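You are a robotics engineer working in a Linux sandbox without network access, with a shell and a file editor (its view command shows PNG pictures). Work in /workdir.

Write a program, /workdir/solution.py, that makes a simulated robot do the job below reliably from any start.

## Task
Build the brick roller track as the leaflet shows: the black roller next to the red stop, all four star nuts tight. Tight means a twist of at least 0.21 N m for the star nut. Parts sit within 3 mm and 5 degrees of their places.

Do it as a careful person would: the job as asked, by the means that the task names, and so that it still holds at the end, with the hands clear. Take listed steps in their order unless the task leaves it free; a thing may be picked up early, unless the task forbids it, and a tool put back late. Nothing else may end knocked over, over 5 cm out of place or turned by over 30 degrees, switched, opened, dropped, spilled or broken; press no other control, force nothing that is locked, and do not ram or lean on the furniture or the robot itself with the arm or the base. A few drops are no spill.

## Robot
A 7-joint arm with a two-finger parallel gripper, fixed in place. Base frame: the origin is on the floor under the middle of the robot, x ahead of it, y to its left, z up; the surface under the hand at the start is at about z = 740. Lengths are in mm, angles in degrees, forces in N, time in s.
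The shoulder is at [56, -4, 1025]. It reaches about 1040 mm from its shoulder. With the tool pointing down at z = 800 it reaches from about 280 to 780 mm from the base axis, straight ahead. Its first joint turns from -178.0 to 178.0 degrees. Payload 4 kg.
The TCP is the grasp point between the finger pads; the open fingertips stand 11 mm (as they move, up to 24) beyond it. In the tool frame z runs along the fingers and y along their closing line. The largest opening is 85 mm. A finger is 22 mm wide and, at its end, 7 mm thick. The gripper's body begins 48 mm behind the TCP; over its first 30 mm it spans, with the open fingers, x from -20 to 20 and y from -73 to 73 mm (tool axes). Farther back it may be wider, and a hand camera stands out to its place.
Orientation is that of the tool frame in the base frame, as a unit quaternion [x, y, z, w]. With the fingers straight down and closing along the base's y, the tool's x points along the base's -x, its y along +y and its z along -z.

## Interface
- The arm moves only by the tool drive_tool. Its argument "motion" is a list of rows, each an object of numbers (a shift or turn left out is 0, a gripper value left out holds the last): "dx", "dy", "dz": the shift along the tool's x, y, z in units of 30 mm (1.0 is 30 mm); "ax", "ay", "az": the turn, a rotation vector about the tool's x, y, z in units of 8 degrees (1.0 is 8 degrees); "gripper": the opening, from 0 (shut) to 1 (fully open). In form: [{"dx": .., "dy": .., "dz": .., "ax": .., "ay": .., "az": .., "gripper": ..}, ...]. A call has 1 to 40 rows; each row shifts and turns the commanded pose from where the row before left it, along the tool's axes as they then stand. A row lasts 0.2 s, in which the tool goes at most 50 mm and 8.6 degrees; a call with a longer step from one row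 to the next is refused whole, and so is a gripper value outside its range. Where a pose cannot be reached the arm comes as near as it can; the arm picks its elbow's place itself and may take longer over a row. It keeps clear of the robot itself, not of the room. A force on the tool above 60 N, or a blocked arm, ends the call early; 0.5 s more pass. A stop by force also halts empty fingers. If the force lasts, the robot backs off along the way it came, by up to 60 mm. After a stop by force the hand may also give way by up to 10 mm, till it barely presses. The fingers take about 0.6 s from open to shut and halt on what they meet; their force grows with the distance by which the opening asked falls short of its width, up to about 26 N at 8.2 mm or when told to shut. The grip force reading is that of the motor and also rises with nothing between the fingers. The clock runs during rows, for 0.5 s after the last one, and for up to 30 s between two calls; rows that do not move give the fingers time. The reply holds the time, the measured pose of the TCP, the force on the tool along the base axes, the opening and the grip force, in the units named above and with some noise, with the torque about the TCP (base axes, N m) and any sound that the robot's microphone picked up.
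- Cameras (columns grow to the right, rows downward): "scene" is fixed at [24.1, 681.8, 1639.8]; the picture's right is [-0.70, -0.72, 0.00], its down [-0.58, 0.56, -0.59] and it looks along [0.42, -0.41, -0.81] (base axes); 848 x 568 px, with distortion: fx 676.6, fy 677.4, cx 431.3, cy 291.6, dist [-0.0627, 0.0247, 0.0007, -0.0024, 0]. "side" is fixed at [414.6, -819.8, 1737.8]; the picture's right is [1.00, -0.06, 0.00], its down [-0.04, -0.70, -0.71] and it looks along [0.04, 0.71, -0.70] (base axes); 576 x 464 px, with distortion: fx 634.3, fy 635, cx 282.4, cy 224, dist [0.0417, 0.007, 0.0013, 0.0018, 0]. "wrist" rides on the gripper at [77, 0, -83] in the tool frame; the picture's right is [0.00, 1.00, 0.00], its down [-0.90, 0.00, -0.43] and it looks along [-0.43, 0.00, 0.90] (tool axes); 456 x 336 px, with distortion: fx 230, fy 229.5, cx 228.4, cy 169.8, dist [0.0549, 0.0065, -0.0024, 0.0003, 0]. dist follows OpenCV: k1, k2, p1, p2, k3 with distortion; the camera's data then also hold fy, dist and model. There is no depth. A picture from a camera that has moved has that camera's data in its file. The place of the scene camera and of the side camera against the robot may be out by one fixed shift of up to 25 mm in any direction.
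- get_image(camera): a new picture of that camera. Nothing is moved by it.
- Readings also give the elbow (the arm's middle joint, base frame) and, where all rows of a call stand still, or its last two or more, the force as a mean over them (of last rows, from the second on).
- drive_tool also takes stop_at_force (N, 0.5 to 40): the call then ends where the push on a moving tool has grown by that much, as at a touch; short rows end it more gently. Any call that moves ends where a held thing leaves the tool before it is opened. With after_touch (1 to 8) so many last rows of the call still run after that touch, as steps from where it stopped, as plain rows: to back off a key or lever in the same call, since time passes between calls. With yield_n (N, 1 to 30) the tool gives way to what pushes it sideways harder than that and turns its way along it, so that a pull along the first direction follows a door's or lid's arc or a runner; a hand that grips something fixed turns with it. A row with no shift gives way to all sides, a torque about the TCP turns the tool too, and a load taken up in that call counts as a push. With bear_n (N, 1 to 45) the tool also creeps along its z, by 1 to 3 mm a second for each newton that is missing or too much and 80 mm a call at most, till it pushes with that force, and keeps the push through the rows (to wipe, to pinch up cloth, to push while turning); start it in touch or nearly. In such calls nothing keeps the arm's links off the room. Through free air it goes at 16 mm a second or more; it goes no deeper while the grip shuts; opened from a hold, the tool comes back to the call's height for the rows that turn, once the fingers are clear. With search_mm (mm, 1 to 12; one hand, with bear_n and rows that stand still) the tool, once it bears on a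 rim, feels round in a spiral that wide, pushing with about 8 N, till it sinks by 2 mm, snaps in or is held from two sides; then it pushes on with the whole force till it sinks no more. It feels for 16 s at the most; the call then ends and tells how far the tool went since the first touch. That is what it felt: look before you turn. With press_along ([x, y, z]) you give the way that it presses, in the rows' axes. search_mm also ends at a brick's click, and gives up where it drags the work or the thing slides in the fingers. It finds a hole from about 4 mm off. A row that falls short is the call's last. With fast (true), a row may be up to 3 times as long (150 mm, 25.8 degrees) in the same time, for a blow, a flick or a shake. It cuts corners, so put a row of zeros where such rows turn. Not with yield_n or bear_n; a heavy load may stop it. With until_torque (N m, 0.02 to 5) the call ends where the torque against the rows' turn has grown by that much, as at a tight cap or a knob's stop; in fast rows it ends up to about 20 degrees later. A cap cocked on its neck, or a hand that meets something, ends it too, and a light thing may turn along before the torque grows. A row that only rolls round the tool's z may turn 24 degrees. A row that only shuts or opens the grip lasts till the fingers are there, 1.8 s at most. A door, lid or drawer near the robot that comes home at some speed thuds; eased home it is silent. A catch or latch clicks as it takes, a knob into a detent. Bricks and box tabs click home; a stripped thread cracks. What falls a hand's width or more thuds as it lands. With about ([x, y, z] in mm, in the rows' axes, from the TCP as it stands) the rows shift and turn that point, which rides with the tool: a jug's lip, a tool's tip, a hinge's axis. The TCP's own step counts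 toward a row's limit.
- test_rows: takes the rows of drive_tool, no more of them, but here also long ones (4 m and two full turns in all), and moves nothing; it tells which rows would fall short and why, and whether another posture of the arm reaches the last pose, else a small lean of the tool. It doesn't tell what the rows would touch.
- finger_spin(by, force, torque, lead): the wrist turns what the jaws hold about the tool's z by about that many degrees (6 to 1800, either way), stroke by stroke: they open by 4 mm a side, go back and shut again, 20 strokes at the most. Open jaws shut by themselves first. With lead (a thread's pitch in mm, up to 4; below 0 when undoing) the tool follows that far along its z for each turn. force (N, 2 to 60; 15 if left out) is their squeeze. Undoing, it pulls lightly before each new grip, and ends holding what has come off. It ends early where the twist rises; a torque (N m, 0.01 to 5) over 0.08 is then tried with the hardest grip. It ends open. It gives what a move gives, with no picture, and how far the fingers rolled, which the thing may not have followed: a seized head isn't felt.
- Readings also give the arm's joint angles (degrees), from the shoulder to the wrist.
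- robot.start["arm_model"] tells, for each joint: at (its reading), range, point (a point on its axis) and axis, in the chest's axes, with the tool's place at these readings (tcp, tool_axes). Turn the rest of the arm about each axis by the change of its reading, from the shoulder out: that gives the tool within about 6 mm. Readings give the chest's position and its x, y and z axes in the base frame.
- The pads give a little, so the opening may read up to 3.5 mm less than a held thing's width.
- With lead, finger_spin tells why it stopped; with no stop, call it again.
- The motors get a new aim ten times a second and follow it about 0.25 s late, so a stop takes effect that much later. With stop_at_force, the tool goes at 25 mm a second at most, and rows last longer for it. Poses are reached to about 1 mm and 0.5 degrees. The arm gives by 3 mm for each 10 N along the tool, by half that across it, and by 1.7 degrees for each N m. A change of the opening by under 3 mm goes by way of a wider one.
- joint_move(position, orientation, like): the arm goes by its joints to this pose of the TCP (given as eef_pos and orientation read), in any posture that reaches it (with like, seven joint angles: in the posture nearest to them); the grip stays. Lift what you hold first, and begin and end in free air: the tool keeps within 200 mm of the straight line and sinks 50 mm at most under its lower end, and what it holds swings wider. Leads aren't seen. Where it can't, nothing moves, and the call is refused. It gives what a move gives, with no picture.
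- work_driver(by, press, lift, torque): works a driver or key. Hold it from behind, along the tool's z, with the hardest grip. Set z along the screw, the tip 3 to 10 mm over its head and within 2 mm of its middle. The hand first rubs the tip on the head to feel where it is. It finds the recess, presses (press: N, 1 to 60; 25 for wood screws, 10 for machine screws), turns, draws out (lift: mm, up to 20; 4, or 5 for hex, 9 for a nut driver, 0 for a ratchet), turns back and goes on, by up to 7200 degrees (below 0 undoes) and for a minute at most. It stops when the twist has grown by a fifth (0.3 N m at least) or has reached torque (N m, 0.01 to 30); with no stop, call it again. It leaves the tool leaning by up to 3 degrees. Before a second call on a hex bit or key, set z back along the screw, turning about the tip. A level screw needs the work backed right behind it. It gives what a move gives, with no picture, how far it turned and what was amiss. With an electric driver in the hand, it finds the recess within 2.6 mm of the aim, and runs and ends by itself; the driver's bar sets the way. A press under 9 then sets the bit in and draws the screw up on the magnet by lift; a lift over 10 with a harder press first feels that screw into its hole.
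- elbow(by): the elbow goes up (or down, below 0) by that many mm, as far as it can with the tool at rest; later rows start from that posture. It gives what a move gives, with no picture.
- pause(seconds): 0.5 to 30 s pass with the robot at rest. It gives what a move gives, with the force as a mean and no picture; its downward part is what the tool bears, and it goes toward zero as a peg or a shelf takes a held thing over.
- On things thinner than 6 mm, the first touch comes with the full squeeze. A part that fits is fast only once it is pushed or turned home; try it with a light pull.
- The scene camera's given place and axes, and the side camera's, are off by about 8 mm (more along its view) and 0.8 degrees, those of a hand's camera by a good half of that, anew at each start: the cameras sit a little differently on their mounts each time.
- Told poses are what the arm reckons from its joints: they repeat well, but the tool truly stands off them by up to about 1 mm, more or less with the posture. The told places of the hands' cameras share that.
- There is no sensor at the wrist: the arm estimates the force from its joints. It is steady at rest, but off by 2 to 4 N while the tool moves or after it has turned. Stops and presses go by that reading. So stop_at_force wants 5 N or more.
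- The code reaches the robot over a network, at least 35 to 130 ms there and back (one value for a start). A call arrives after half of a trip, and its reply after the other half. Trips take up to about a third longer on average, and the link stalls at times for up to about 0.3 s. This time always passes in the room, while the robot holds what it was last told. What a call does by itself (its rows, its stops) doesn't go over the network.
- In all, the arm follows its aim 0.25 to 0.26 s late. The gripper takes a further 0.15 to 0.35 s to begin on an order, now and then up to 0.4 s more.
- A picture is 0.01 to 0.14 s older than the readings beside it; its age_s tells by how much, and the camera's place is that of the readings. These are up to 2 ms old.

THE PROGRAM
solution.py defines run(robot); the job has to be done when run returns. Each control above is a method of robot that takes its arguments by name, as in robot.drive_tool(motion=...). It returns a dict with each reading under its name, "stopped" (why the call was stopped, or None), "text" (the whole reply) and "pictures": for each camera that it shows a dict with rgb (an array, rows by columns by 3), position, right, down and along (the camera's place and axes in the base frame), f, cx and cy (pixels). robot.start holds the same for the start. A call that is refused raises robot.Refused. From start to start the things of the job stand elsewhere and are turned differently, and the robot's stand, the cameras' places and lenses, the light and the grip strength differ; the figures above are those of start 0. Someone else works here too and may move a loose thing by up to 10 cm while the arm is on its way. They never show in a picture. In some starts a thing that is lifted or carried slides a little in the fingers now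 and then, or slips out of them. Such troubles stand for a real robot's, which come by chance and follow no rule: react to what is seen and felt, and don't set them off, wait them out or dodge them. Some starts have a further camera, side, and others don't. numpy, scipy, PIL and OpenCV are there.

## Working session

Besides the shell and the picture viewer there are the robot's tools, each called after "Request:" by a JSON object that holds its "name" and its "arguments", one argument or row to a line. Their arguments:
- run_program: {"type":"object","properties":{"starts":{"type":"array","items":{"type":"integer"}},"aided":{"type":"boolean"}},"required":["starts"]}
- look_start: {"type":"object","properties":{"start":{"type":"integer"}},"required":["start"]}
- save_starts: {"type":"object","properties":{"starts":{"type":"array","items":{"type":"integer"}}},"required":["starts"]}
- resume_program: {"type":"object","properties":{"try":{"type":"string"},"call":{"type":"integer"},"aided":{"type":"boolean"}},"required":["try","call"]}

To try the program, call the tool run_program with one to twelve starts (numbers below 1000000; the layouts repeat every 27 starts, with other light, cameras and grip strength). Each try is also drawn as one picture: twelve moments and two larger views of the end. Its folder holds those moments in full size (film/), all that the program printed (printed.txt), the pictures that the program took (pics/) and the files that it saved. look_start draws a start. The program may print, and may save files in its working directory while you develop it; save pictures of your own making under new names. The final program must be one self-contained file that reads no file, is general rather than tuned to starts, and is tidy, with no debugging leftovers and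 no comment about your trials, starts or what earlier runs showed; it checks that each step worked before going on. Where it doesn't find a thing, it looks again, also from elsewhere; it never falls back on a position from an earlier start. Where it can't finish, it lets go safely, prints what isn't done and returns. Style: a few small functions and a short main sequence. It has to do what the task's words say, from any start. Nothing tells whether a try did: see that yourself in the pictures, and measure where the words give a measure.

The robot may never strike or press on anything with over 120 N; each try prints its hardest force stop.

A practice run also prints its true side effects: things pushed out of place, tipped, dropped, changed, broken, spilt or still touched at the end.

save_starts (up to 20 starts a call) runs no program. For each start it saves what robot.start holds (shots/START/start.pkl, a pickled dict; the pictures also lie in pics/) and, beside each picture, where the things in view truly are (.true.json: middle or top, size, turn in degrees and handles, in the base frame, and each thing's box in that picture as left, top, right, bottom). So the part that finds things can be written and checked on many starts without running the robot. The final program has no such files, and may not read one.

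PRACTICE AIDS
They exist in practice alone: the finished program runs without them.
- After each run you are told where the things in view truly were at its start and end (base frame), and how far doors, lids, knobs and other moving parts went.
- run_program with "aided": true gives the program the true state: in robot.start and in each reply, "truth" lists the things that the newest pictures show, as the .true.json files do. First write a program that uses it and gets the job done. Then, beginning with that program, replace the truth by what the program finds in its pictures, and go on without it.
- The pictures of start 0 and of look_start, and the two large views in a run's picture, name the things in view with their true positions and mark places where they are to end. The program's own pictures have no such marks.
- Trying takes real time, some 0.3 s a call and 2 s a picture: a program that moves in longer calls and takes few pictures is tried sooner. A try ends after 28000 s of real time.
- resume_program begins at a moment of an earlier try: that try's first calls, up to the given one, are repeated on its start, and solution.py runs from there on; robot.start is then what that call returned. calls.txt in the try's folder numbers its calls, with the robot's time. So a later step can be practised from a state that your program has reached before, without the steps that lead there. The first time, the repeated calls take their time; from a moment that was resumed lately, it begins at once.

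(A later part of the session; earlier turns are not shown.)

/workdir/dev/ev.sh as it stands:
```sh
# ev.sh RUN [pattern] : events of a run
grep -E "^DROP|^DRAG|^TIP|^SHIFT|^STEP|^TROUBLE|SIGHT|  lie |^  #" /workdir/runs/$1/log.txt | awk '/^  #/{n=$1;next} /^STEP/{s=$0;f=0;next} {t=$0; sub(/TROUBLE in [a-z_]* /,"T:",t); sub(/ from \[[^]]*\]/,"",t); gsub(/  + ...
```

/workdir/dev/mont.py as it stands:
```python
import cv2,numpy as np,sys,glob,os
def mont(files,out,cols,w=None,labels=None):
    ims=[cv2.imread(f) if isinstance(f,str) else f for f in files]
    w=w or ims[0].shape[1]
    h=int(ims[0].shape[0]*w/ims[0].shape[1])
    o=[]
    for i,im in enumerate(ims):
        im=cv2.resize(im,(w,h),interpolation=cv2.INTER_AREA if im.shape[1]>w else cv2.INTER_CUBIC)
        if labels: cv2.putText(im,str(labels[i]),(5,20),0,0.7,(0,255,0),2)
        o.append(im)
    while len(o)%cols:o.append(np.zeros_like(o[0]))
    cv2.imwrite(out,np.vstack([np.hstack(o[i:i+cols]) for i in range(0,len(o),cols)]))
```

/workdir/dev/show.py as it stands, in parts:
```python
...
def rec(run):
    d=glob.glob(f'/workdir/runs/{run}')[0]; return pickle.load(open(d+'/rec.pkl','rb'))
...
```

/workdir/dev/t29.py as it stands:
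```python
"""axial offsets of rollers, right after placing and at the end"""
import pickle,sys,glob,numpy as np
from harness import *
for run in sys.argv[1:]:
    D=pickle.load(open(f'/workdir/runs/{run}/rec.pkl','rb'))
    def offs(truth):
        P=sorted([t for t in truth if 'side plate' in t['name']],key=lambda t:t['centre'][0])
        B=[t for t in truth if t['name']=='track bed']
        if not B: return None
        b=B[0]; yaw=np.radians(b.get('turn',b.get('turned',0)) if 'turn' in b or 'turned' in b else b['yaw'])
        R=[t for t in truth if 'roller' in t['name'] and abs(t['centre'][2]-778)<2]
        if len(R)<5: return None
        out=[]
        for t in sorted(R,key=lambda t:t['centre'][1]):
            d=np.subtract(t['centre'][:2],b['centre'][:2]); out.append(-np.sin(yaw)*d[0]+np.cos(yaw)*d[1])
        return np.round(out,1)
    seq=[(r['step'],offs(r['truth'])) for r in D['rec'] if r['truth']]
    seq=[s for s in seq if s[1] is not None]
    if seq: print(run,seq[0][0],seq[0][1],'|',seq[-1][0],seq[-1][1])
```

Request:
{"name": "run_program", "arguments": {
  "starts": [47,48,49,50,51,52,53,45,40,41,42,46],
  "aided": true
}}

```text
start 47: the program ran to its end; ended at 1708 s after 955 calls; force stops 0; side effects: none; picture: runs/039_start47/film.png
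truly, at the start (base frame, mm): track bed middle [616.0, 285.0, 791.0], turned -89.0 degrees; slotted side plate middle [539.0, 489.0, 760.0], turned -1.0 degrees; keeper bar middle [534.0, 536.0, 745.0], turned 0.0 degrees; guide rail middle [548.0, 575.0, 747.0], turned 0.0 degrees; slotted side plate middle [517.0, 43.0, 760.0], turned -1.0 degrees; keeper bar middle [518.0, -39.0, 745.0], turned -2.0 degrees; guide rail middle [673.0, -248.0, 747.0], turned 178.0 degrees; steel roller middle [455.0, 251.0, 759.0], turned -90.0 degrees; steel roller middle [455.0, 199.0, 759.0], turned -90.0 degrees; steel roller middle [455.0, 147.0, 759.0], turned -90.0 degrees; steel roller middle [455.0, 354.0, 759.0], turned -90.0 degrees; brake roller middle [455.0, 303.0, 759.0], turned -90.0 degrees; end stop middle [452.0, 87.0, 775.0], turned -104.0 degrees; spacer middle [409.0, 775.0, 750.0], turned -31.0 degrees; spacer middle [504.0, -135.0, 750.0], turned 1.0 degrees; spacer middle [462.0, 450.0, 750.0], turned -56.0 degrees
truly, at the end (base frame, mm): track bed middle [600.0, 284.0, 791.0], turned -89.0 degrees; slotted side plate middle [537.0, 283.0, 768.0], turned 91.0 degrees; keeper bar middle [539.0, 282.0, 793.0], turned 91.0 degrees; guide rail middle [539.0, 283.0, 825.0], turned 91.0 degrees; slotted side plate middle [663.0, 285.0, 768.0], turned 91.0 degrees; keeper bar middle [663.0, 285.0, 793.0], turned 91.0 degrees; guide rail middle [662.0, 285.0, 825.0], turned -89.0 degrees; steel roller middle [601.0, 233.0, 778.0], turned -89.0 degrees; steel roller middle [600.0, 336.0, 778.0], turned -89.0 degrees; steel roller middle [599.0, 389.0, 778.0], turned -89.0 degrees; steel roller middle [601.0, 284.0, 778.0], turned -89.0 degrees; brake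 roller middle [601.0, 180.0, 778.0], turned -89.0 degrees; end stop middle [603.0, 142.0, 783.0], turned -89.0 degrees; spacer middle [536.0, 418.0, 808.0], turned -135.0 degrees; spacer middle [665.0, 151.0, 808.0], turned 10.0 degrees; spacer middle [660.0, 420.0, 808.0], turned -122.0 degrees
Trouble: the roller is not where it was seen
Trouble: the spacer is not where it was seen
The track is built.
cpu 80

start 48: the program ran to its end; ended at 1657 s after 907 calls; force stops 0; side effects: none; picture: runs/039_start48/film.png
truly, at the start (base frame, mm): track bed middle [570.0, 201.0, 791.0], turned -89.0 degrees; slotted side plate middle [563.0, 439.0, 760.0], turned -180.0 degrees; keeper bar middle [471.0, 483.0, 745.0], turned 4.0 degrees; guide rail middle [531.0, 532.0, 747.0], turned 180.0 degrees; slotted side plate middle [591.0, -307.0, 760.0], turned -6.0 degrees; keeper bar middle [490.0, -74.0, 745.0], turned -5.0 degrees; guide rail middle [498.0, -125.0, 747.0], turned 0.0 degrees; steel roller middle [405.0, 201.0, 759.0], turned -90.0 degrees; steel roller middle [405.0, 149.0, 759.0], turned -90.0 degrees; steel roller middle [405.0, 97.0, 759.0], turned -90.0 degrees; steel roller middle [405.0, 304.0, 759.0], turned -90.0 degrees; brake roller middle [405.0, 253.0, 759.0], turned -90.0 degrees; end stop middle [366.0, 8.0, 775.0], turned -130.0 degrees; spacer middle [363.0, 634.0, 750.0], turned -141.0 degrees; spacer middle [401.0, -180.0, 750.0], turned -9.0 degrees; spacer middle [449.0, 634.0, 750.0], turned -93.0 degrees
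truly, at the end (base frame, mm): track bed middle [552.0, 200.0, 791.0], turned -89.0 degrees; slotted side plate middle [489.0, 200.0, 768.0], turned -89.0 degrees; keeper bar middle [614.0, 202.0, 793.0], turned 91.0 degrees; guide rail middle [614.0, 202.0, 825.0], turned -89.0 degrees; slotted side plate middle [614.0, 202.0, 768.0], turned 91.0 degrees; keeper bar middle [491.0, 200.0, 793.0], turned 91.0 degrees; guide rail middle [490.0, 199.0, 825.0], turned 91.0 degrees; steel roller middle [552.0, 201.0, 778.0], turned -89.0 degrees; steel roller middle [553.0, 150.0, 778.0], turned -89.0 degrees; steel roller middle [551.0, 306.0, 778.0], turned -89.0 degrees; steel roller middle [551.0, 253.0, 778.0], turned -89.0 degrees; brake roller middle [555.0, 97.0, 778.0], turned -89.0 degrees; end stop middle [555.0, 59.0, 783.0], turned -89.0 degrees; spacer middle [487.0, 334.0, 808.0], turned 132.0 degrees; spacer middle [617.0, 67.0, 808.0], turned 1.0 degrees; spacer middle [611.0, 337.0, 808.0], turned 125.0 degrees
Trouble: the spacer is not where it was seen
The track is built.
cpu 82

start 49: the program ran to its end; ended at 1549 s after 852 calls; force stops 0; side effects: none; picture: runs/039_start49/film.png
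truly, at the start (base frame, mm): track bed middle [628.0, 250.0, 791.0], turned -90.0 degrees; slotted side plate middle [538.0, 489.0, 760.0], turned 179.0 degrees; keeper bar middle [564.0, 532.0, 745.0], turned 1.0 degrees; guide rail middle [535.0, 578.0, 747.0], turned 2.0 degrees; slotted side plate middle [524.0, 41.0, 760.0], turned 1.0 degrees; keeper bar middle [606.0, -28.0, 745.0], turned 3.0 degrees; guide rail middle [550.0, -93.0, 747.0], turned 9.0 degrees; steel roller middle [455.0, 251.0, 759.0], turned -90.0 degrees; steel roller middle [455.0, 199.0, 759.0], turned -90.0 degrees; steel roller middle [455.0, 147.0, 759.0], turned -90.0 degrees; steel roller middle [455.0, 354.0, 759.0], turned -90.0 degrees; brake roller middle [455.0, 303.0, 759.0], turned -90.0 degrees; end stop middle [435.0, 98.0, 775.0], turned -90.0 degrees; spacer middle [375.0, 431.0, 750.0], turned 40.0 degrees; spacer middle [506.0, -246.0, 750.0], turned -24.0 degrees; spacer middle [531.0, 445.0, 750.0], turned -128.0 degrees
truly, at the end (base frame, mm): track bed middle [599.0, 249.0, 791.0], turned -90.0 degrees; slotted side plate middle [662.0, 249.0, 768.0], turned -90.0 degrees; keeper bar middle [538.0, 250.0, 793.0], turned 90.0 degrees; guide rail middle [538.0, 250.0, 825.0], turned 90.0 degrees; slotted side plate middle [537.0, 250.0, 768.0], turned 90.0 degrees; keeper bar middle [662.0, 249.0, 793.0], turned 90.0 degrees; guide rail middle [661.0, 248.0, 825.0], turned 90.0 degrees; steel roller middle [601.0, 250.0, 778.0], turned -91.0 degrees; steel roller middle [599.0, 198.0, 778.0], turned -90.0 degrees; steel roller middle [600.0, 354.0, 778.0], turned -90.0 degrees; steel roller middle [600.0, 302.0, 778.0], turned -91.0 degrees; brake roller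 middle [599.0, 145.0, 778.0], turned -90.0 degrees; end stop middle [599.0, 107.0, 783.0], turned -90.0 degrees; spacer middle [663.0, 384.0, 808.0], turned -52.0 degrees; spacer middle [661.0, 114.0, 808.0], turned -14.0 degrees; spacer middle [537.0, 114.0, 808.0], turned 118.0 degrees
The track is built.
cpu 37

start 50: the program ran to its end; ended at 1582 s after 888 calls; force stops 0; side effects: none; picture: runs/039_start50/film.png
truly, at the start (base frame, mm): track bed middle [622.0, 184.0, 791.0], turned -90.0 degrees; slotted side plate middle [543.0, 436.0, 760.0], turned -1.0 degrees; keeper bar middle [547.0, 472.0, 745.0], turned 0.0 degrees; guide rail middle [535.0, 552.0, 747.0], turned 4.0 degrees; slotted side plate middle [548.0, -23.0, 760.0], turned -2.0 degrees; keeper bar middle [543.0, -66.0, 745.0], turned 3.0 degrees; guide rail middle [559.0, -142.0, 747.0], turned -2.0 degrees; steel roller middle [455.0, 201.0, 759.0], turned -90.0 degrees; steel roller middle [455.0, 149.0, 759.0], turned -90.0 degrees; steel roller middle [455.0, 97.0, 759.0], turned -90.0 degrees; steel roller middle [455.0, 304.0, 759.0], turned -90.0 degrees; brake roller middle [455.0, 253.0, 759.0], turned -90.0 degrees; end stop middle [476.0, 20.0, 775.0], turned -84.0 degrees; spacer middle [428.0, 360.0, 750.0], turned -6.0 degrees; spacer middle [365.0, -121.0, 750.0], turned 33.0 degrees; spacer middle [446.0, 619.0, 750.0], turned -81.0 degrees
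truly, at the end (base frame, mm): track bed middle [599.0, 183.0, 791.0], turned -90.0 degrees; slotted side plate middle [662.0, 183.0, 768.0], turned 90.0 degrees; keeper bar middle [662.0, 182.0, 793.0], turned 90.0 degrees; guide rail middle [661.0, 184.0, 825.0], turned 89.0 degrees; slotted side plate middle [537.0, 184.0, 768.0], turned 90.0 degrees; keeper bar middle [537.0, 184.0, 793.0], turned 90.0 degrees; guide rail middle [537.0, 184.0, 825.0], turned 89.0 degrees; steel roller middle [599.0, 184.0, 778.0], turned -90.0 degrees; steel roller middle [598.0, 132.0, 778.0], turned -90.0 degrees; steel roller middle [600.0, 288.0, 778.0], turned -90.0 degrees; steel roller middle [600.0, 236.0, 778.0], turned -90.0 degrees; brake roller middle [599.0, 79.0, 778.0], turned -90.0 degrees; end stop middle [598.0, 42.0, 783.0], turned -90.0 degrees; spacer middle [663.0, 318.0, 808.0], turned -104.0 degrees; spacer middle [536.0, 49.0, 808.0], turned 60.0 degrees; spacer middle [538.0, 319.0, 808.0], turned -174.0 degrees
The track is built.
cpu 37

start 51: the program ran to its end; ended at 1608 s after 843 calls; force stops 0; side effects: none; picture: runs/039_start51/film.png
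truly, at the start (base frame, mm): track bed middle [578.0, 177.0, 791.0], turned -92.0 degrees; slotted side plate middle [455.0, 420.0, 760.0], turned 175.0 degrees; keeper bar middle [319.0, 618.0, 745.0], turned 92.0 degrees; guide rail middle [593.0, 502.0, 747.0], turned 173.0 degrees; slotted side plate middle [473.0, -29.0, 760.0], turned 1.0 degrees; keeper bar middle [517.0, -74.0, 745.0], turned 2.0 degrees; guide rail middle [498.0, -125.0, 747.0], turned 0.0 degrees; steel roller middle [405.0, 201.0, 759.0], turned -90.0 degrees; steel roller middle [405.0, 149.0, 759.0], turned -90.0 degrees; steel roller middle [405.0, 97.0, 759.0], turned -90.0 degrees; steel roller middle [405.0, 304.0, 759.0], turned -90.0 degrees; brake roller middle [405.0, 253.0, 759.0], turned -90.0 degrees; end stop middle [392.0, 38.0, 775.0], turned -100.0 degrees; spacer middle [570.0, 630.0, 750.0], turned 55.0 degrees; spacer middle [313.0, 18.0, 750.0], turned -86.0 degrees; spacer middle [413.0, 602.0, 750.0], turned 171.0 degrees
truly, at the end (base frame, mm): track bed middle [551.0, 177.0, 791.0], turned -92.0 degrees; slotted side plate middle [613.0, 175.0, 768.0], turned -92.0 degrees; keeper bar middle [612.0, 175.0, 793.0], turned 88.0 degrees; guide rail middle [613.0, 175.0, 825.0], turned -92.0 degrees; slotted side plate middle [488.0, 180.0, 768.0], turned 88.0 degrees; keeper bar middle [489.0, 180.0, 793.0], turned 88.0 degrees; guide rail middle [489.0, 180.0, 825.0], turned 88.0 degrees; steel roller middle [550.0, 178.0, 778.0], turned -92.0 degrees; steel roller middle [549.0, 126.0, 778.0], turned -92.0 degrees; steel roller middle [555.0, 282.0, 778.0], turned -93.0 degrees; steel roller middle [554.0, 230.0, 778.0], turned -92.0 degrees; brake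 roller middle [547.0, 74.0, 778.0], turned -92.0 degrees; end stop middle [546.0, 36.0, 783.0], turned -92.0 degrees; spacer middle [618.0, 310.0, 808.0], turned -40.0 degrees; spacer middle [484.0, 45.0, 808.0], turned 101.0 degrees; spacer middle [495.0, 315.0, 808.0], turned 70.0 degrees
The track is built.
cpu 36

start 52: the program ran to its end; ended at 2114 s after 1162 calls; force stops 0; side effects: none; picture: runs/039_start52/film.png
truly, at the start (base frame, mm): track bed middle [578.0, 250.0, 791.0], turned -90.0 degrees; slotted side plate middle [488.0, 470.0, 760.0], turned -9.0 degrees; keeper bar middle [487.0, 526.0, 745.0], turned 0.0 degrees; guide rail middle [604.0, 578.0, 747.0], turned -177.0 degrees; slotted side plate middle [485.0, 27.0, 760.0], turned -7.0 degrees; keeper bar middle [561.0, -41.0, 745.0], turned 0.0 degrees; guide rail middle [507.0, -84.0, 747.0], turned -1.0 degrees; steel roller middle [405.0, 251.0, 759.0], turned -90.0 degrees; steel roller middle [405.0, 199.0, 759.0], turned -90.0 degrees; steel roller middle [405.0, 147.0, 759.0], turned -90.0 degrees; steel roller middle [405.0, 353.0, 759.0], turned -90.0 degrees; brake roller middle [405.0, 303.0, 759.0], turned -90.0 degrees; end stop middle [381.0, 86.0, 775.0], turned -91.0 degrees; spacer middle [617.0, 731.0, 750.0], turned 114.0 degrees; spacer middle [345.0, -38.0, 750.0], turned -139.0 degrees; spacer middle [346.0, 679.0, 750.0], turned -75.0 degrees
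truly, at the end (base frame, mm): track bed middle [548.0, 248.0, 791.0], turned -90.0 degrees; slotted side plate middle [485.0, 248.0, 768.0], turned 90.0 degrees; keeper bar middle [486.0, 249.0, 793.0], turned 90.0 degrees; guide rail middle [609.0, 248.0, 825.0], turned -90.0 degrees; slotted side plate middle [610.0, 247.0, 768.0], turned 90.0 degrees; keeper bar middle [610.0, 248.0, 793.0], turned 90.0 degrees; guide rail middle [485.0, 248.0, 825.0], turned 90.0 degrees; steel roller middle [548.0, 248.0, 778.0], turned -90.0 degrees; steel roller middle [547.0, 196.0, 778.0], turned -90.0 degrees; steel roller middle [550.0, 352.0, 778.0], turned -90.0 degrees; steel roller middle [549.0, 300.0, 778.0], turned -90.0 degrees; brake roller middle [547.0, 143.0, 778.0], turned -90.0 degrees; end stop middle [547.0, 107.0, 783.0], turned -90.0 degrees; spacer middle [610.0, 383.0, 808.0], turned 29.0 degrees; spacer middle [484.0, 114.0, 808.0], turned -74.0 degrees; spacer middle [486.0, 384.0, 808.0], turned 173.0 degrees
Trouble: stopped in row 5: the held thing left the tool; the commanded pose is now the measured one
Trouble: the roller is not where it was seen
Trouble: the spacer is not where it was seen
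Trouble: stopped in row 6: the held thing left the tool; the commanded pose is now the measured one
The track is built.
cpu 347

start 53: the program ran to its end; ended at 1490 s after 838 calls; force stops 0; side effects: none; picture: runs/039_start53/film.png
truly, at the start (base frame, mm): track bed middle [728.0, 200.0, 791.0], turned -90.0 degrees; slotted side plate middle [616.0, 593.0, 760.0], turned 11.0 degrees; keeper bar middle [666.0, 480.0, 745.0], turned 1.0 degrees; guide rail middle [648.0, 525.0, 747.0], turned 0.0 degrees; slotted side plate middle [648.0, -25.0, 760.0], turned 0.0 degrees; keeper bar middle [704.0, -238.0, 745.0], turned 7.0 degrees; guide rail middle [651.0, -122.0, 747.0], turned -2.0 degrees; steel roller middle [555.0, 201.0, 759.0], turned -90.0 degrees; steel roller middle [555.0, 149.0, 759.0], turned -90.0 degrees; steel roller middle [555.0, 97.0, 759.0], turned -90.0 degrees; steel roller middle [555.0, 304.0, 759.0], turned -90.0 degrees; brake roller middle [555.0, 253.0, 759.0], turned -90.0 degrees; end stop middle [527.0, 45.0, 775.0], turned -98.0 degrees; spacer middle [762.0, 668.0, 750.0], turned 33.0 degrees; spacer middle [734.0, 7.0, 750.0], turned 109.0 degrees; spacer middle [602.0, 433.0, 750.0], turned -170.0 degrees
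truly, at the end (base frame, mm): track bed middle [700.0, 199.0, 791.0], turned -90.0 degrees; slotted side plate middle [762.0, 199.0, 768.0], turned 90.0 degrees; keeper bar middle [638.0, 200.0, 793.0], turned 90.0 degrees; guide rail middle [762.0, 200.0, 825.0], turned 90.0 degrees; slotted side plate middle [637.0, 200.0, 768.0], turned 90.0 degrees; keeper bar middle [762.0, 200.0, 793.0], turned 90.0 degrees; guide rail middle [638.0, 199.0, 825.0], turned 90.0 degrees; steel roller middle [702.0, 200.0, 778.0], turned -90.0 degrees; steel roller middle [700.0, 148.0, 778.0], turned -90.0 degrees; steel roller middle [699.0, 304.0, 778.0], turned -90.0 degrees; steel roller middle [699.0, 251.0, 778.0], turned -90.0 degrees; brake roller middle [701.0, 95.0, 778.0], turned -90.0 degrees; end stop middle [700.0, 58.0, 783.0], turned -90.0 degrees; spacer middle [638.0, 334.0, 808.0], turned -59.0 degrees; spacer middle [638.0, 65.0, 808.0], turned 21.0 degrees; spacer middle [761.0, 335.0, 808.0], turned 140.0 degrees
The track is built.
cpu 34

start 45: the program ran to its end; ended at 1938 s after 1038 calls; force stops 0; side effects: none; picture: runs/039_start45/film.png
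truly, at the start (base frame, mm): track bed middle [615.0, 271.0, 791.0], turned -89.0 degrees; slotted side plate middle [538.0, 482.0, 760.0], turned 2.0 degrees; keeper bar middle [558.0, 535.0, 745.0], turned -3.0 degrees; guide rail middle [548.0, 575.0, 747.0], turned 0.0 degrees; slotted side plate middle [526.0, 24.0, 760.0], turned 6.0 degrees; keeper bar middle [548.0, -25.0, 745.0], turned 0.0 degrees; guide rail middle [545.0, -89.0, 747.0], turned -9.0 degrees; steel roller middle [455.0, 251.0, 759.0], turned -90.0 degrees; steel roller middle [455.0, 199.0, 759.0], turned -90.0 degrees; steel roller middle [455.0, 147.0, 759.0], turned -90.0 degrees; steel roller middle [455.0, 354.0, 759.0], turned -90.0 degrees; brake roller middle [455.0, 303.0, 759.0], turned -90.0 degrees; end stop middle [421.0, 98.0, 775.0], turned -84.0 degrees; spacer middle [736.0, 703.0, 750.0], turned 173.0 degrees; spacer middle [561.0, -192.0, 750.0], turned -142.0 degrees; spacer middle [643.0, 620.0, 750.0], turned 145.0 degrees
truly, at the end (base frame, mm): track bed middle [601.0, 270.0, 791.0], turned -90.0 degrees; slotted side plate middle [538.0, 270.0, 768.0], turned 90.0 degrees; keeper bar middle [539.0, 270.0, 793.0], turned 90.0 degrees; guide rail middle [538.0, 270.0, 825.0], turned 90.0 degrees; slotted side plate middle [663.0, 271.0, 768.0], turned 90.0 degrees; keeper bar middle [663.0, 271.0, 793.0], turned 90.0 degrees; guide rail middle [663.0, 271.0, 825.0], turned 90.0 degrees; steel roller middle [601.0, 271.0, 778.0], turned -90.0 degrees; steel roller middle [602.0, 219.0, 778.0], turned -90.0 degrees; steel roller middle [600.0, 375.0, 778.0], turned -90.0 degrees; steel roller middle [601.0, 323.0, 778.0], turned -90.0 degrees; brake roller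 middle [602.0, 167.0, 778.0], turned -89.0 degrees; end stop middle [602.0, 129.0, 783.0], turned -90.0 degrees; spacer middle [538.0, 405.0, 808.0], turned 85.0 degrees; spacer middle [663.0, 136.0, 808.0], turned -133.0 degrees; spacer middle [662.0, 406.0, 808.0], turned 71.0 degrees
Trouble: the spacer is not where it was seen
Trouble: stopped in row 11: the held thing left the tool; the commanded pose is now the measured one
Trouble: stopped in row 1: the held thing left the tool; the commanded pose is now the measured one
The track is built.
cpu 280

start 40: the program ran to its end; ended at 1584 s after 1044 calls; force stops 0; side effects: none; picture: runs/039_start40/film.png
truly, at the start (base frame, mm): track bed middle [678.0, 200.0, 791.0], turned -90.0 degrees; slotted side plate middle [597.0, 422.0, 760.0], turned 5.0 degrees; keeper bar middle [628.0, 479.0, 745.0], turned 1.0 degrees; guide rail middle [450.0, 654.0, 747.0], turned 88.0 degrees; slotted side plate middle [412.0, 221.0, 760.0], turned 91.0 degrees; keeper bar middle [673.0, -101.0, 745.0], turned -6.0 degrees; guide rail middle [671.0, -192.0, 747.0], turned -2.0 degrees; steel roller middle [505.0, 201.0, 759.0], turned -90.0 degrees; steel roller middle [505.0, 149.0, 759.0], turned -90.0 degrees; steel roller middle [505.0, 97.0, 759.0], turned -90.0 degrees; steel roller middle [505.0, 304.0, 759.0], turned -90.0 degrees; brake roller middle [505.0, 253.0, 759.0], turned -90.0 degrees; end stop middle [517.0, 36.0, 775.0], turned -78.0 degrees; spacer middle [568.0, 355.0, 750.0], turned -115.0 degrees; spacer middle [429.0, -43.0, 750.0], turned -23.0 degrees; spacer middle [852.0, 583.0, 750.0], turned 1.0 degrees
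truly, at the end (base frame, mm): track bed middle [657.0, 199.0, 791.0], turned -91.0 degrees; slotted side plate middle [719.0, 199.0, 768.0], turned 89.0 degrees; keeper bar middle [594.0, 200.0, 793.0], turned 90.0 degrees; guide rail middle [450.0, 654.0, 747.0], turned 88.0 degrees; slotted side plate middle [594.0, 200.0, 768.0], turned 90.0 degrees; keeper bar middle [573.0, 179.0, 748.0], turned 90.0 degrees; guide rail middle [671.0, -192.0, 747.0], turned -2.0 degrees; steel roller middle [657.0, 200.0, 778.0], turned -90.0 degrees; steel roller middle [657.0, 148.0, 778.0], turned -91.0 degrees; steel roller middle [659.0, 304.0, 778.0], turned -91.0 degrees; steel roller middle [657.0, 252.0, 778.0], turned -91.0 degrees; brake roller middle [656.0, 95.0, 778.0], turned -91.0 degrees; end stop middle [656.0, 58.0, 783.0], turned -90.0 degrees; spacer middle [568.0, 355.0, 750.0], turned -115.0 degrees; spacer middle [429.0, -43.0, 750.0], turned -23.0 degrees; spacer middle [852.0, 583.0, 750.0], turned 1.0 degrees
Trouble: stopped in row 5: the held thing left the tool; the commanded pose is now the measured one
Trouble: stopped in row 23: the held thing left the tool; the commanded pose is now the measured one
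Trouble: the track bed is not where it was seen
Trouble: no keeper bar was found
Trouble: no keeper bar was found
Trouble: no keeper bar was found
Trouble: no keeper bar was found
Trouble: no keeper bar was found
Trouble: no keeper bar was found
Trouble: no keeper bar was found
Trouble: no keeper bar was found
Stopped (too many tries). Not done: keeper bar 2, spacer 1, spacer 2, spacer 3, spacer 4, guide rail 1, guide rail 2, star nut 1, tightening star nut 1, measuring the bed after star nut 1, star nut 2, tightening star nut 2, measuring the bed after star nut 2, star nut 3, tightening star nut 3, measuring the bed after star nut 3, star nut 4, tightening star nut 4, measuring the bed after star nut 4
cpu 311

start 41: the program ran to its end; ended at 1826 s after 1001 calls; force stops 0; side effects: none; picture: runs/039_start41/film.png
truly, at the start (base frame, mm): track bed middle [569.0, 237.0, 791.0], turned -89.0 degrees; slotted side plate middle [478.0, 474.0, 760.0], turned -5.0 degrees; keeper bar middle [505.0, 533.0, 745.0], turned -1.0 degrees; guide rail middle [503.0, 582.0, 747.0], turned -2.0 degrees; slotted side plate middle [501.0, 30.0, 760.0], turned 2.0 degrees; keeper bar middle [479.0, -17.0, 745.0], turned -2.0 degrees; guide rail middle [551.0, -75.0, 747.0], turned -5.0 degrees; steel roller middle [405.0, 251.0, 759.0], turned -90.0 degrees; steel roller middle [405.0, 199.0, 759.0], turned -90.0 degrees; steel roller middle [405.0, 147.0, 759.0], turned -90.0 degrees; steel roller middle [405.0, 354.0, 759.0], turned -90.0 degrees; brake roller middle [405.0, 303.0, 759.0], turned -90.0 degrees; end stop middle [417.0, 105.0, 775.0], turned -90.0 degrees; spacer middle [631.0, 739.0, 750.0], turned 63.0 degrees; spacer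 middle [413.0, -220.0, 750.0], turned 88.0 degrees; spacer middle [753.0, 651.0, 750.0], turned 10.0 degrees
truly, at the end (base frame, mm): track bed middle [550.0, 236.0, 791.0], turned -89.0 degrees; slotted side plate middle [612.0, 237.0, 768.0], turned 91.0 degrees; keeper bar middle [611.0, 238.0, 793.0], turned 91.0 degrees; guide rail middle [611.0, 238.0, 825.0], turned 91.0 degrees; slotted side plate middle [487.0, 236.0, 768.0], turned 91.0 degrees; keeper bar middle [487.0, 235.0, 793.0], turned 91.0 degrees; guide rail middle [488.0, 235.0, 825.0], turned 91.0 degrees; steel roller middle [550.0, 237.0, 778.0], turned -89.0 degrees; steel roller middle [552.0, 185.0, 778.0], turned -90.0 degrees; steel roller middle [549.0, 341.0, 778.0], turned -90.0 degrees; steel roller middle [551.0, 288.0, 778.0], turned -90.0 degrees; brake roller middle [553.0, 133.0, 778.0], turned -89.0 degrees; end stop middle [551.0, 94.0, 783.0], turned -88.0 degrees; spacer middle [613.0, 103.0, 808.0], turned 81.0 degrees; spacer middle [489.0, 100.0, 808.0], turned 76.0 degrees; spacer middle [485.0, 371.0, 808.0], turned -81.0 degrees
Trouble: the spacer is not where it was seen
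Trouble: no clear way for the hand
The track is built.
cpu 139

start 42: the program ran to its end; ended at 1804 s after 983 calls; force stops 0; side effects: none; picture: runs/039_start42/film.png
truly, at the start (base frame, mm): track bed middle [625.0, 292.0, 791.0], turned -89.0 degrees; slotted side plate middle [526.0, 546.0, 760.0], turned -7.0 degrees; keeper bar middle [577.0, 779.0, 745.0], turned 178.0 degrees; guide rail middle [589.0, 621.0, 747.0], turned 8.0 degrees; slotted side plate middle [635.0, 59.0, 760.0], turned 0.0 degrees; keeper bar middle [558.0, 14.0, 745.0], turned 2.0 degrees; guide rail middle [556.0, -34.0, 747.0], turned 0.0 degrees; steel roller middle [455.0, 301.0, 759.0], turned -90.0 degrees; steel roller middle [455.0, 249.0, 759.0], turned -90.0 degrees; steel roller middle [455.0, 197.0, 759.0], turned -90.0 degrees; steel roller middle [455.0, 403.0, 759.0], turned -90.0 degrees; brake roller middle [455.0, 353.0, 759.0], turned -90.0 degrees; end stop middle [443.0, 123.0, 775.0], turned -100.0 degrees; spacer middle [600.0, 700.0, 750.0], turned 128.0 degrees; spacer middle [517.0, 128.0, 750.0], turned 141.0 degrees; spacer middle [410.0, 492.0, 750.0], turned 104.0 degrees
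truly, at the end (base frame, mm): track bed middle [602.0, 290.0, 791.0], turned -90.0 degrees; slotted side plate middle [665.0, 290.0, 768.0], turned 90.0 degrees; keeper bar middle [665.0, 290.0, 793.0], turned -90.0 degrees; guide rail middle [664.0, 289.0, 825.0], turned 90.0 degrees; slotted side plate middle [540.0, 290.0, 768.0], turned 90.0 degrees; keeper bar middle [541.0, 290.0, 793.0], turned 90.0 degrees; guide rail middle [541.0, 290.0, 825.0], turned 90.0 degrees; steel roller middle [604.0, 290.0, 778.0], turned -90.0 degrees; steel roller middle [605.0, 239.0, 778.0], turned -90.0 degrees; steel roller middle [601.0, 394.0, 778.0], turned -90.0 degrees; steel roller middle [603.0, 342.0, 778.0], turned -90.0 degrees; brake roller middle [603.0, 186.0, 778.0], turned -90.0 degrees; end stop middle [603.0, 148.0, 783.0], turned -90.0 degrees; spacer middle [541.0, 425.0, 808.0], turned 37.0 degrees; spacer middle [541.0, 155.0, 808.0], turned 95.0 degrees; spacer middle [664.0, 425.0, 808.0], turned 34.0 degrees
Trouble: the keeper bar is not between the fingers
Trouble: stopped in row 1: the held thing left the tool; the commanded pose is now the measured one
Trouble: the keeper bar is not between the fingers
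The track is built.
cpu 118

start 46: the program ran to its end; ended at 1680 s after 922 calls; force stops 0; side effects: none; picture: runs/039_start46/film.png
truly, at the start (base frame, mm): track bed middle [670.0, 199.0, 791.0], turned -91.0 degrees; slotted side plate middle [564.0, 415.0, 760.0], turned -2.0 degrees; keeper bar middle [582.0, 463.0, 745.0], turned -2.0 degrees; guide rail middle [621.0, 530.0, 747.0], turned -5.0 degrees; slotted side plate middle [577.0, -16.0, 760.0], turned -2.0 degrees; keeper bar middle [609.0, -80.0, 745.0], turned -177.0 degrees; guide rail middle [615.0, -122.0, 747.0], turned 0.0 degrees; steel roller middle [505.0, 201.0, 759.0], turned -90.0 degrees; steel roller middle [505.0, 149.0, 759.0], turned -90.0 degrees; steel roller middle [505.0, 97.0, 759.0], turned -90.0 degrees; steel roller middle [505.0, 303.0, 759.0], turned -90.0 degrees; brake roller middle [505.0, 253.0, 759.0], turned -90.0 degrees; end stop middle [504.0, 43.0, 775.0], turned -84.0 degrees; spacer middle [621.0, 596.0, 750.0], turned -116.0 degrees; spacer middle [754.0, -230.0, 750.0], turned -92.0 degrees; spacer middle [585.0, 622.0, 750.0], turned 179.0 degrees
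truly, at the end (base frame, mm): track bed middle [650.0, 198.0, 791.0], turned -91.0 degrees; slotted side plate middle [712.0, 197.0, 768.0], turned 89.0 degrees; keeper bar middle [587.0, 199.0, 793.0], turned 89.0 degrees; guide rail middle [712.0, 197.0, 825.0], turned 89.0 degrees; slotted side plate middle [587.0, 199.0, 768.0], turned 89.0 degrees; keeper bar middle [712.0, 197.0, 793.0], turned -91.0 degrees; guide rail middle [587.0, 199.0, 825.0], turned 89.0 degrees; steel roller middle [650.0, 198.0, 778.0], turned -91.0 degrees; steel roller middle [650.0, 146.0, 778.0], turned -91.0 degrees; steel roller middle [651.0, 302.0, 778.0], turned -91.0 degrees; steel roller middle [650.0, 250.0, 778.0], turned -91.0 degrees; brake roller middle [648.0, 93.0, 778.0], turned -91.0 degrees; end stop middle [647.0, 56.0, 783.0], turned -90.0 degrees; spacer middle [714.0, 332.0, 808.0], turned 158.0 degrees; spacer middle [710.0, 63.0, 808.0], turned -87.0 degrees; spacer middle [590.0, 333.0, 808.0], turned 93.0 degrees
The track is built.
cpu 80
```

```bash
cd /workdir/dev; python3 t29.py $(cd ../runs; ls -d 039_*) 2>&1 | cut -c1-150; sh ev.sh 039_start40 | head -60
```

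```text
039_start40 keeper bar 1 [ 0.8  0.9 -0.  -0.9  0.2] | keeper bar 2 [ 0.8  0.9 -0.  -0.9  0.2]
039_start41 keeper bar 1 [ 1.2  1.1  0.   0.9 -0.2] | measuring the bed after star nut 4 [1.2 1.1 0.  1.9 0.8]
039_start42 keeper bar 1 [ 1.  2.  1.  0. -2.] | measuring the bed after star nut 4 [ 1.  3.  2.  1. -1.]
039_start45 keeper bar 1 [ 1.  2.  0.  0. -1.] | measuring the bed after star nut 4 [ 1.  1.  0.  0. -1.]
039_start46 keeper bar 1 [0.8 1.9 1.  0.1 0.2] | measuring the bed after star nut 4 [-0.2  0.9  0.  -0.9 -0.8]
039_start47 keeper bar 1 [-0.8  0.1  1.   0.9  0.8] | measuring the bed after star nut 4 [-0.8  0.1  1.   0.9  0.8]
039_start48 keeper bar 1 [ 1.2  0.1  1.  -0.1  0.8] | measuring the bed after star nut 4 [ 1.2  0.1  0.  -0.1  0.9]
039_start49 keeper bar 1 [-0. -0.  1.  0.  0.] | measuring the bed after star nut 4 [-0. -0.  2.  1.  1.]
039_start50 keeper bar 1 [-0. -1. -1.  1.  0.] | measuring the bed after star nut 4 [-0. -1.  0.  1.  1.]
039_start51 keeper bar 1 [-0.4 -0.2 -1.   1.1  0.3] | measuring the bed after star nut 4 [-0.4 -0.2 -1.   1.1  0.3]
039_start52 keeper bar 1 [-0. -0.  0.  1.  2.] | measuring the bed after star nut 4 [-1. -1.  0.  1.  2.]
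039_start53 keeper bar 1 [ 1. -0.  2.  0.  0.] | measuring the bed after star nut 4 [ 1. -0.  2. -1. -1.]
STEP 207 roller 4
 #216 T:stopped in row 5: the held thing left the tool; the commanded pose is now the measured one
 #254  SIGHT 30s roller q0.84 [504. 306. 757.] [0. 0. 1.]
 #269  lie 0.9s roller 7 q0.84 at [505.5 305. 759.1] up [0. 0. 1.] yaw 0 err [-0.5 -0. 0.1]
STEP 340 keeper bar 2
 #352 T:stopped in row 23: the held thing left the tool; the commanded pose is now the measured one
 #390 T:the track bed is not where it was seen
 #430  SIGHT 23s keeper bar q0.53 [592. 190. 828.] [0. 1. 0.]
 #445  lie 2.7s keeper bar 7 q0.71 at [593.9 205.8 793.1] up [-0.03 1. -0.01] yaw 89 err [-0.1 5.8 0.1]
 #445  SIGHT 26s keeper bar q0.49 [722. 203. 784.] [-0. 0.64 -0.77]
 #460  lie 3.0s keeper bar 7 q0.56 at [720.2 171.5 781.1] up [0. 0. 1.] yaw -91 err [126.2 -28.5 -11.9]
 #460 DRAG keeper bar [720. 171. 781.] up [0. 0. 1.] -> [19. -16. 0.]
 #481  lie 2.2s keeper bar 5 q0.54 at [729.9 186.1 772.4] up [-0.16 0.9 -0.4 ] yaw -90 err [135.9 -13.9 -20.6]
 #481 SHIFT_TO spacer [617. -25. 750.] up [0. 0. 1.] -> (array([470., -320., 750.]), array([0., 0., 1.]))
 #500 DRAG keeper bar [730. 186. 772.] up [-0.16 0.9 -0.4 ] -> [13. -22. 0.]
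 #520  lie 2.0s keeper bar 5 q0.67 at [729.9 172.8 769.5] up [-0.01 0.94 0.33] yaw -91 err [135.9 -27.2 -23.5]
 #520 T:no keeper bar was found
 #558  SIGHT 20s keeper bar q0.61 [591. 191. 827.] [0. 1. 0.]
 #573  lie 2.5s keeper bar 7 q0.74 at [594.1 198.2 793.6] up [-0.02 1. -0.01] yaw 89 err [0.1 -1.8 0.6]
 #573  SIGHT 23s keeper bar q0.54 [771. 223. 757.] [0.02 0.83 0.56]
 #588  lie 2.7s keeper bar 7 q0.47 at [777.4 195. 748.4] up [-0.01 1. 0.01] yaw 90 err [183.4 -5. -44.6]
 #588  SIGHT none more keeper bar
 #588 T:no keeper bar was found
 #627  SIGHT 23s keeper bar q0.55 [721. 227. 783.] [-0.03 -0.14 -0.99]
 #642  lie 2.9s keeper bar 7 q0.51 at [720.4 198.4 781.1] up [0. 0. 1.] yaw 89 err [126.4 -1.6 -11.9]
 #642  SIGHT none more keeper bar
 #642 T:no keeper bar was found
 #681  SIGHT 20s keeper bar q0.63 [591. 193. 825.] [0. 1. 0.]
 #696  lie 2.5s keeper bar 7 q0.75 at [594.2 201.5 790.4] up [-0.02 1. -0.01] yaw 90 err [0.2 1.5 -2.6]
 #696  SIGHT 23s keeper bar q0.50 [771. 255. 755.] [-0. 0.82 0.57]
 #711  lie 2.7s keeper bar 7 q0.48 at [779.5 238.7 752.3] up [0. 1. 0.] yaw 90 err [185.5 38.7 -40.7]
 #711  SIGHT none more keeper bar
 #711 T:no keeper bar was found
 #750  SIGHT 21s keeper bar q0.62 [591. 190. 828.] [0. 1. 0.]
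 #765  lie 2.7s keeper bar 7 q0.74 at [594. 201.3 793. ] up [-0.02 1. -0.01] yaw 90 err [-0. 1.3 -0. ]
 #765  SIGHT 24s keeper bar q0.58 [721. 202. 787.] [-0. -0.65 0.76]
 #780  lie 3.0s keeper bar 7 q0.53 at [720.5 204.5 787.5] up [-0. -0.65 0.76] yaw -91 err [126.5 4.5 -5.5]
 #780 DRAG keeper bar [720. 205. 788.] up [-0. -0.65 0.76] -> [23. 9. 0.]
 #801  lie 2.3s keeper bar 5 q0.55 at [730.4 215.1 771.2] up [0.14 -0.91 0.4 ] yaw -91 err [136.4 15.1 -21.8]
 #801 DRAG keeper bar [730. 215. 771.] up [0.14 -0.91 0.4 ] -> [14. -79. 0.]
 #822  lie 2.3s keeper bar 5 q0.57 at [729.9 184.7 769.3] up [0.16 0.91 0.38] yaw 90 err [135.9 -15.3 -23.7]
 #822 DRAG keeper bar [730. 185. 769.] up [0.16 0.91 0.38] -> [23. -9. 0.]
 #843  lie 2.2s keeper bar 5 q0.59 at [729.5 178.2 747. ] up [0.04 -0.96 0.28] yaw -91 err [135.5 -21.8 -46. ]
 #843 T:no keeper bar was found
 #881  SIGHT 22s keeper bar q0.52 [719. 204. 788.] [-0.01 0.49 -0.87]
 #896  lie 2.7s keeper bar 7 q0.57 at [719.1 201.1 784.2] up [0. 1. 0.] yaw -91 err [125.1 1.1 -8.8]
 #896 DRAG keeper bar [719. 201. 784.] up [0. 1. 0.] -> [19. -16. 0.]
 #917  lie 2.1s keeper bar 5 q0.55 at [729.5 196.9 783.2] up [0.01 0.91 0.41] yaw 89 err [135.5 -3.1 -9.8]
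 #917 T:no keeper bar was found
 #956  SIGHT 21s keeper bar q0.62 [591. 192. 825.] [0. 1. 0.]
 #971  lie 2.3s keeper bar 7 q0.72 at [594.1 202.3 790.9] up [0.03 1. 0.01] yaw -90 err [0.1 2.3 -2.1]
 #971  SIGHT none more keeper bar
 #971 T:no keeper bar was found
 #1010  SIGHT 18s keeper bar q0.62 [591. 192. 824.] [0. 1. 0.]
 #1025  lie 2.3s keeper bar 7 q0.73 at [594.1 202.4 791.1] up [0.02 1. 0.01] yaw -90 err [0.1 2.4 -1.9]
 #1025  SIGHT 21s keeper bar q0.58 [721. 203. 787.] [0.01 0.59 -0.81]
 #1040  lie 2.6s keeper bar 7 q0.51 at [720.5 171.7 780.9] up [0. 0. 1.] yaw -91 err [126.5 -28.3 -12.1]
 #1040  SIGHT none more keeper bar
 #1040 T:no keeper bar was found
 #1044 T:too many tries
```

View /workdir/runs/039_start40/film.png

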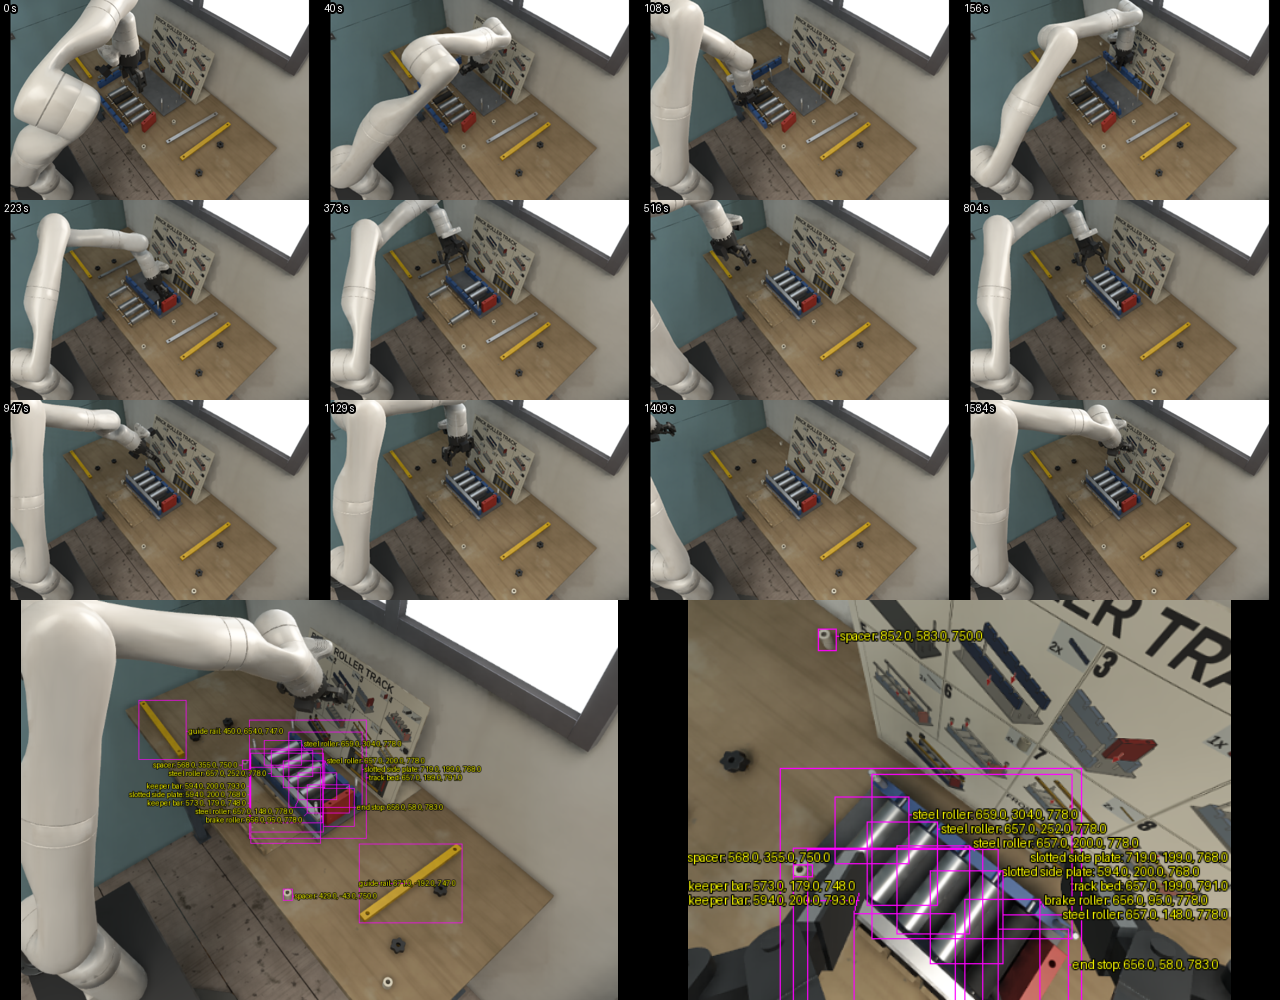

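```bash
cd /workdir/dev; cat t3.py t4.py crop.py; python3 - <<'EOF'
from show import *
D=rec('039_start40')
for s in D['searches'][:3]: print(s['n'],s['kind'],s['views'])
EOF
awk '/^STEP 340/{p=1} p' ../runs/039_start40/log.txt | sed -e 's/ T\[[^]]*\]//' -e 's/j\[[^]]*\]//' -e 's/  */ /g' | grep -B3 -A3 -E "TROUBLE in (travel|look_again)" | head -24 | cut -c1-150
```

```text
from show import *
import time
def case(run,n,kind):
    D=rec(run); s=[s for s in D['searches'] if s['n']>=n and s['kind']==kind.name][0]
    _,bp,top,room,loose,seated=pickle.loads(s['bench'])
    b=mkbench(bp,top,room); b.loose=[Thing(KN[a],p,k) for a,p,k in loose]; b.seated=[Thing(KN[a],p,k) for a,p,k in seated]
    vs=[View(D['camera'],r['pic'],r['hand'],min(85,r['width'])) for r in D['rec'] if r['n'] in s['views']]
    return D,b,vs
if __name__=='__main__':
  for run,n,at in (('035_start2',960,(622,338)),('035_start13',730,None),('035_start4',1760,None)):
    D,b,vs=case(run,n,SPACER)
    tr={tuple(t['centre']) for r in D['rec'] if n<r['n']<n+100 for t in r['truth'] if t['name']=='spacer'}
    print(run,len(vs),tr)
    for lift in (0,8,20,45):
        print(lift,[(round(s,2),*t.pose[:2,3].astype(int).tolist()) for s,t in islice(candidates(vs,SPACER,open_table(b),UP,lift),25)])
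    ims=[draw(v,[]) for v in nearest(vs,Thing(SPACER,b.bed.pose@frame((-140,0,14))),6)]
  mont(ims,'/workdir/dev/a.png',3,520,range(6))
"""t4.py RUN.. : first search after each drop, offline; K=kinds"""
from t3 import *
import re,os,prog
fl=prog.fit_lie
def f(v,t,o): t.q=fl(v,t,o); return t.q
prog.fit_lie=f
for run in sys.argv[1:]:
    n=0; ev=[]
    for l in open(f'/workdir/runs/{run}/log.txt'):
        if l.startswith('  #'): n=int(l.split()[0][1:])
        if l.startswith('DROP'): ev.append((n,[k for k in KINDS if k.name in l][0],re.findall(r'\[.*\]',l)[0]))
    for n,kind,at in ev:
        if kind.name.split()[-1] not in os.environ.get('K','spacer nut roller bar rail').split(): continue
        try: D,b,vs=case(run,n,kind)
        except IndexError: continue
        for t in b.loose+b.seated: t.astray=False
        t0=time.time(); S=list(islice(sightings(vs,b,kind),3))
        tr=np.array([t['centre'] for r in D['rec'] if n<r['n']<n+100 for t in r['truth'] if t['name'].endswith(kind.name)]+[(0,0,0)])
        print(run[4:],n,kind.name,at,'%.0fs'%(time.time()-t0),' | '.join('q%.2f %s e%.0f'%(t.q,t.pose[:3,3].astype(int),norm(tr-t.pose[:3,3],axis=1).min()) for t in S),flush=True)
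from show import *
def crops(vs,at,count=5,things=(),half=26):
    ims=[]; at=np.array(at,float)
    vs=[v for v in vs if sample(v.clear,v.pixels(at[None,None]))[0,0]>0]
    for v in vs[-count:]:
        u=v.pixels(at); k=5; h=half*230/apply(inv(v.pose),at)[2]*k
        im=draw(v,list(things),k); s=130/h
        ims.append(cv2.warpAffine(im,np.array([[s,0,130-s*(u[0]+.5)*k],[0,s,130-s*(u[1]+.5)*k]]),(260,260)))
    return ims+[np.zeros((260,260,3),np.uint8)]*(count-len(ims))
CASES=[('036_start20',249,(587,-21,754)),('036_start20',460,(671,-153,752)),('036_start24',116,(540,-200,752)),('036_start24',388,(428,-361,755)),('036_start25',618,(469,-321,756)),('036_start24',467,(493,-146,755))]
if __name__=='__main__':
    cv2.imwrite('a.png',np.vstack([np.hstack(crops(views(rec(r),n-15,n),at)) for r,n,at in CASES]))
255 roller [224, 226, 228, 230, 232, 234, 236, 238, 240, 243, 246, 249, 252, 255]
431 keeper bar [400, 402, 404, 406, 408, 410, 412, 414, 416, 419, 422, 425, 428, 431]
559 keeper bar [528, 530, 532, 534, 536, 538, 540, 542, 544, 547, 550, 553, 556, 559]
 fit bar hand q1.00 d [-0. 0.2 0.1 0. -0. 0.1] at [ 672.9 -101.3 784.7] 174.2 err [-0.1 -0.3 -0.3]
 fit bar hand q1.00 d [-0. 0.2 0.3 -0. -0.1 0.1] at [ 673. -101.3 784.4] 174.2 err [-0. -0.3 -0.6]
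 #352 24 t499 [717.3, 179.8, 885.7] F[1.5, -0.3, 0.5] w0.0 stopped in row 23: the held thing left the tool; the commanded pose is now the measured one
TROUBLE in travel stopped in row 23: the held thing left the tool; the commanded pose is now the measured one
 #353 1 t500 [717.4, 179.7, 885.7] F[1.5, 1.1, -0.1] w0.0 
 #354 1 t501 [717.4, 179.7, 885.7] F[2.1, 0.5, 0.5] w8.1 
 #355 4 t503 [717.7, 179.8, 945.5] F[1.1, -0.1, 0.7] w8.1 
--
 #387 5 t542 [575.2, 200.0, 953.2] F[1.2, 0.2, 0.6] w85.2 
 #390 17 t546 [605.9, 230.6, 943.9] F[2.1, -0.7, 0.5] w85.2 
 fit bed q0.56 d [ 0.2 -0.1 -0. 0. 0. -0. ] at [655.6 199.6 744. ] -90.3 err [-1.4 0.6 -0. ]
TROUBLE in look_again the track bed is not where it was seen
 #392 1 t547 [606.0, 230.7, 944.3] F[1.8, -1.0, 0.0] w85.2 
 #393 1 t548 [605.9, 230.6, 944.2] F[1.6, -1.4, -0.1] w85.2 
 #394 4 t550 [606.2, 230.7, 1004.2] F[-0.1, -1.8, 0.7] w85.2 
```

```bash
cd /workdir/dev; python3 show.py 039_start40 402 404 412 414 419 422 425 428 431 raw; grep -h "fit bed" ../runs/039_*/log.txt | awk '{print substr($3,2)}' | sort | uniq -c | head -12 | tr '\n' ' '
```

```text
      1 0.45       1 0.53       1 0.55       1 0.56       1 0.57       2 0.58       1 0.59       2 0.60       3 0.61       2 0.62       3 0.64       2 0.65 
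```

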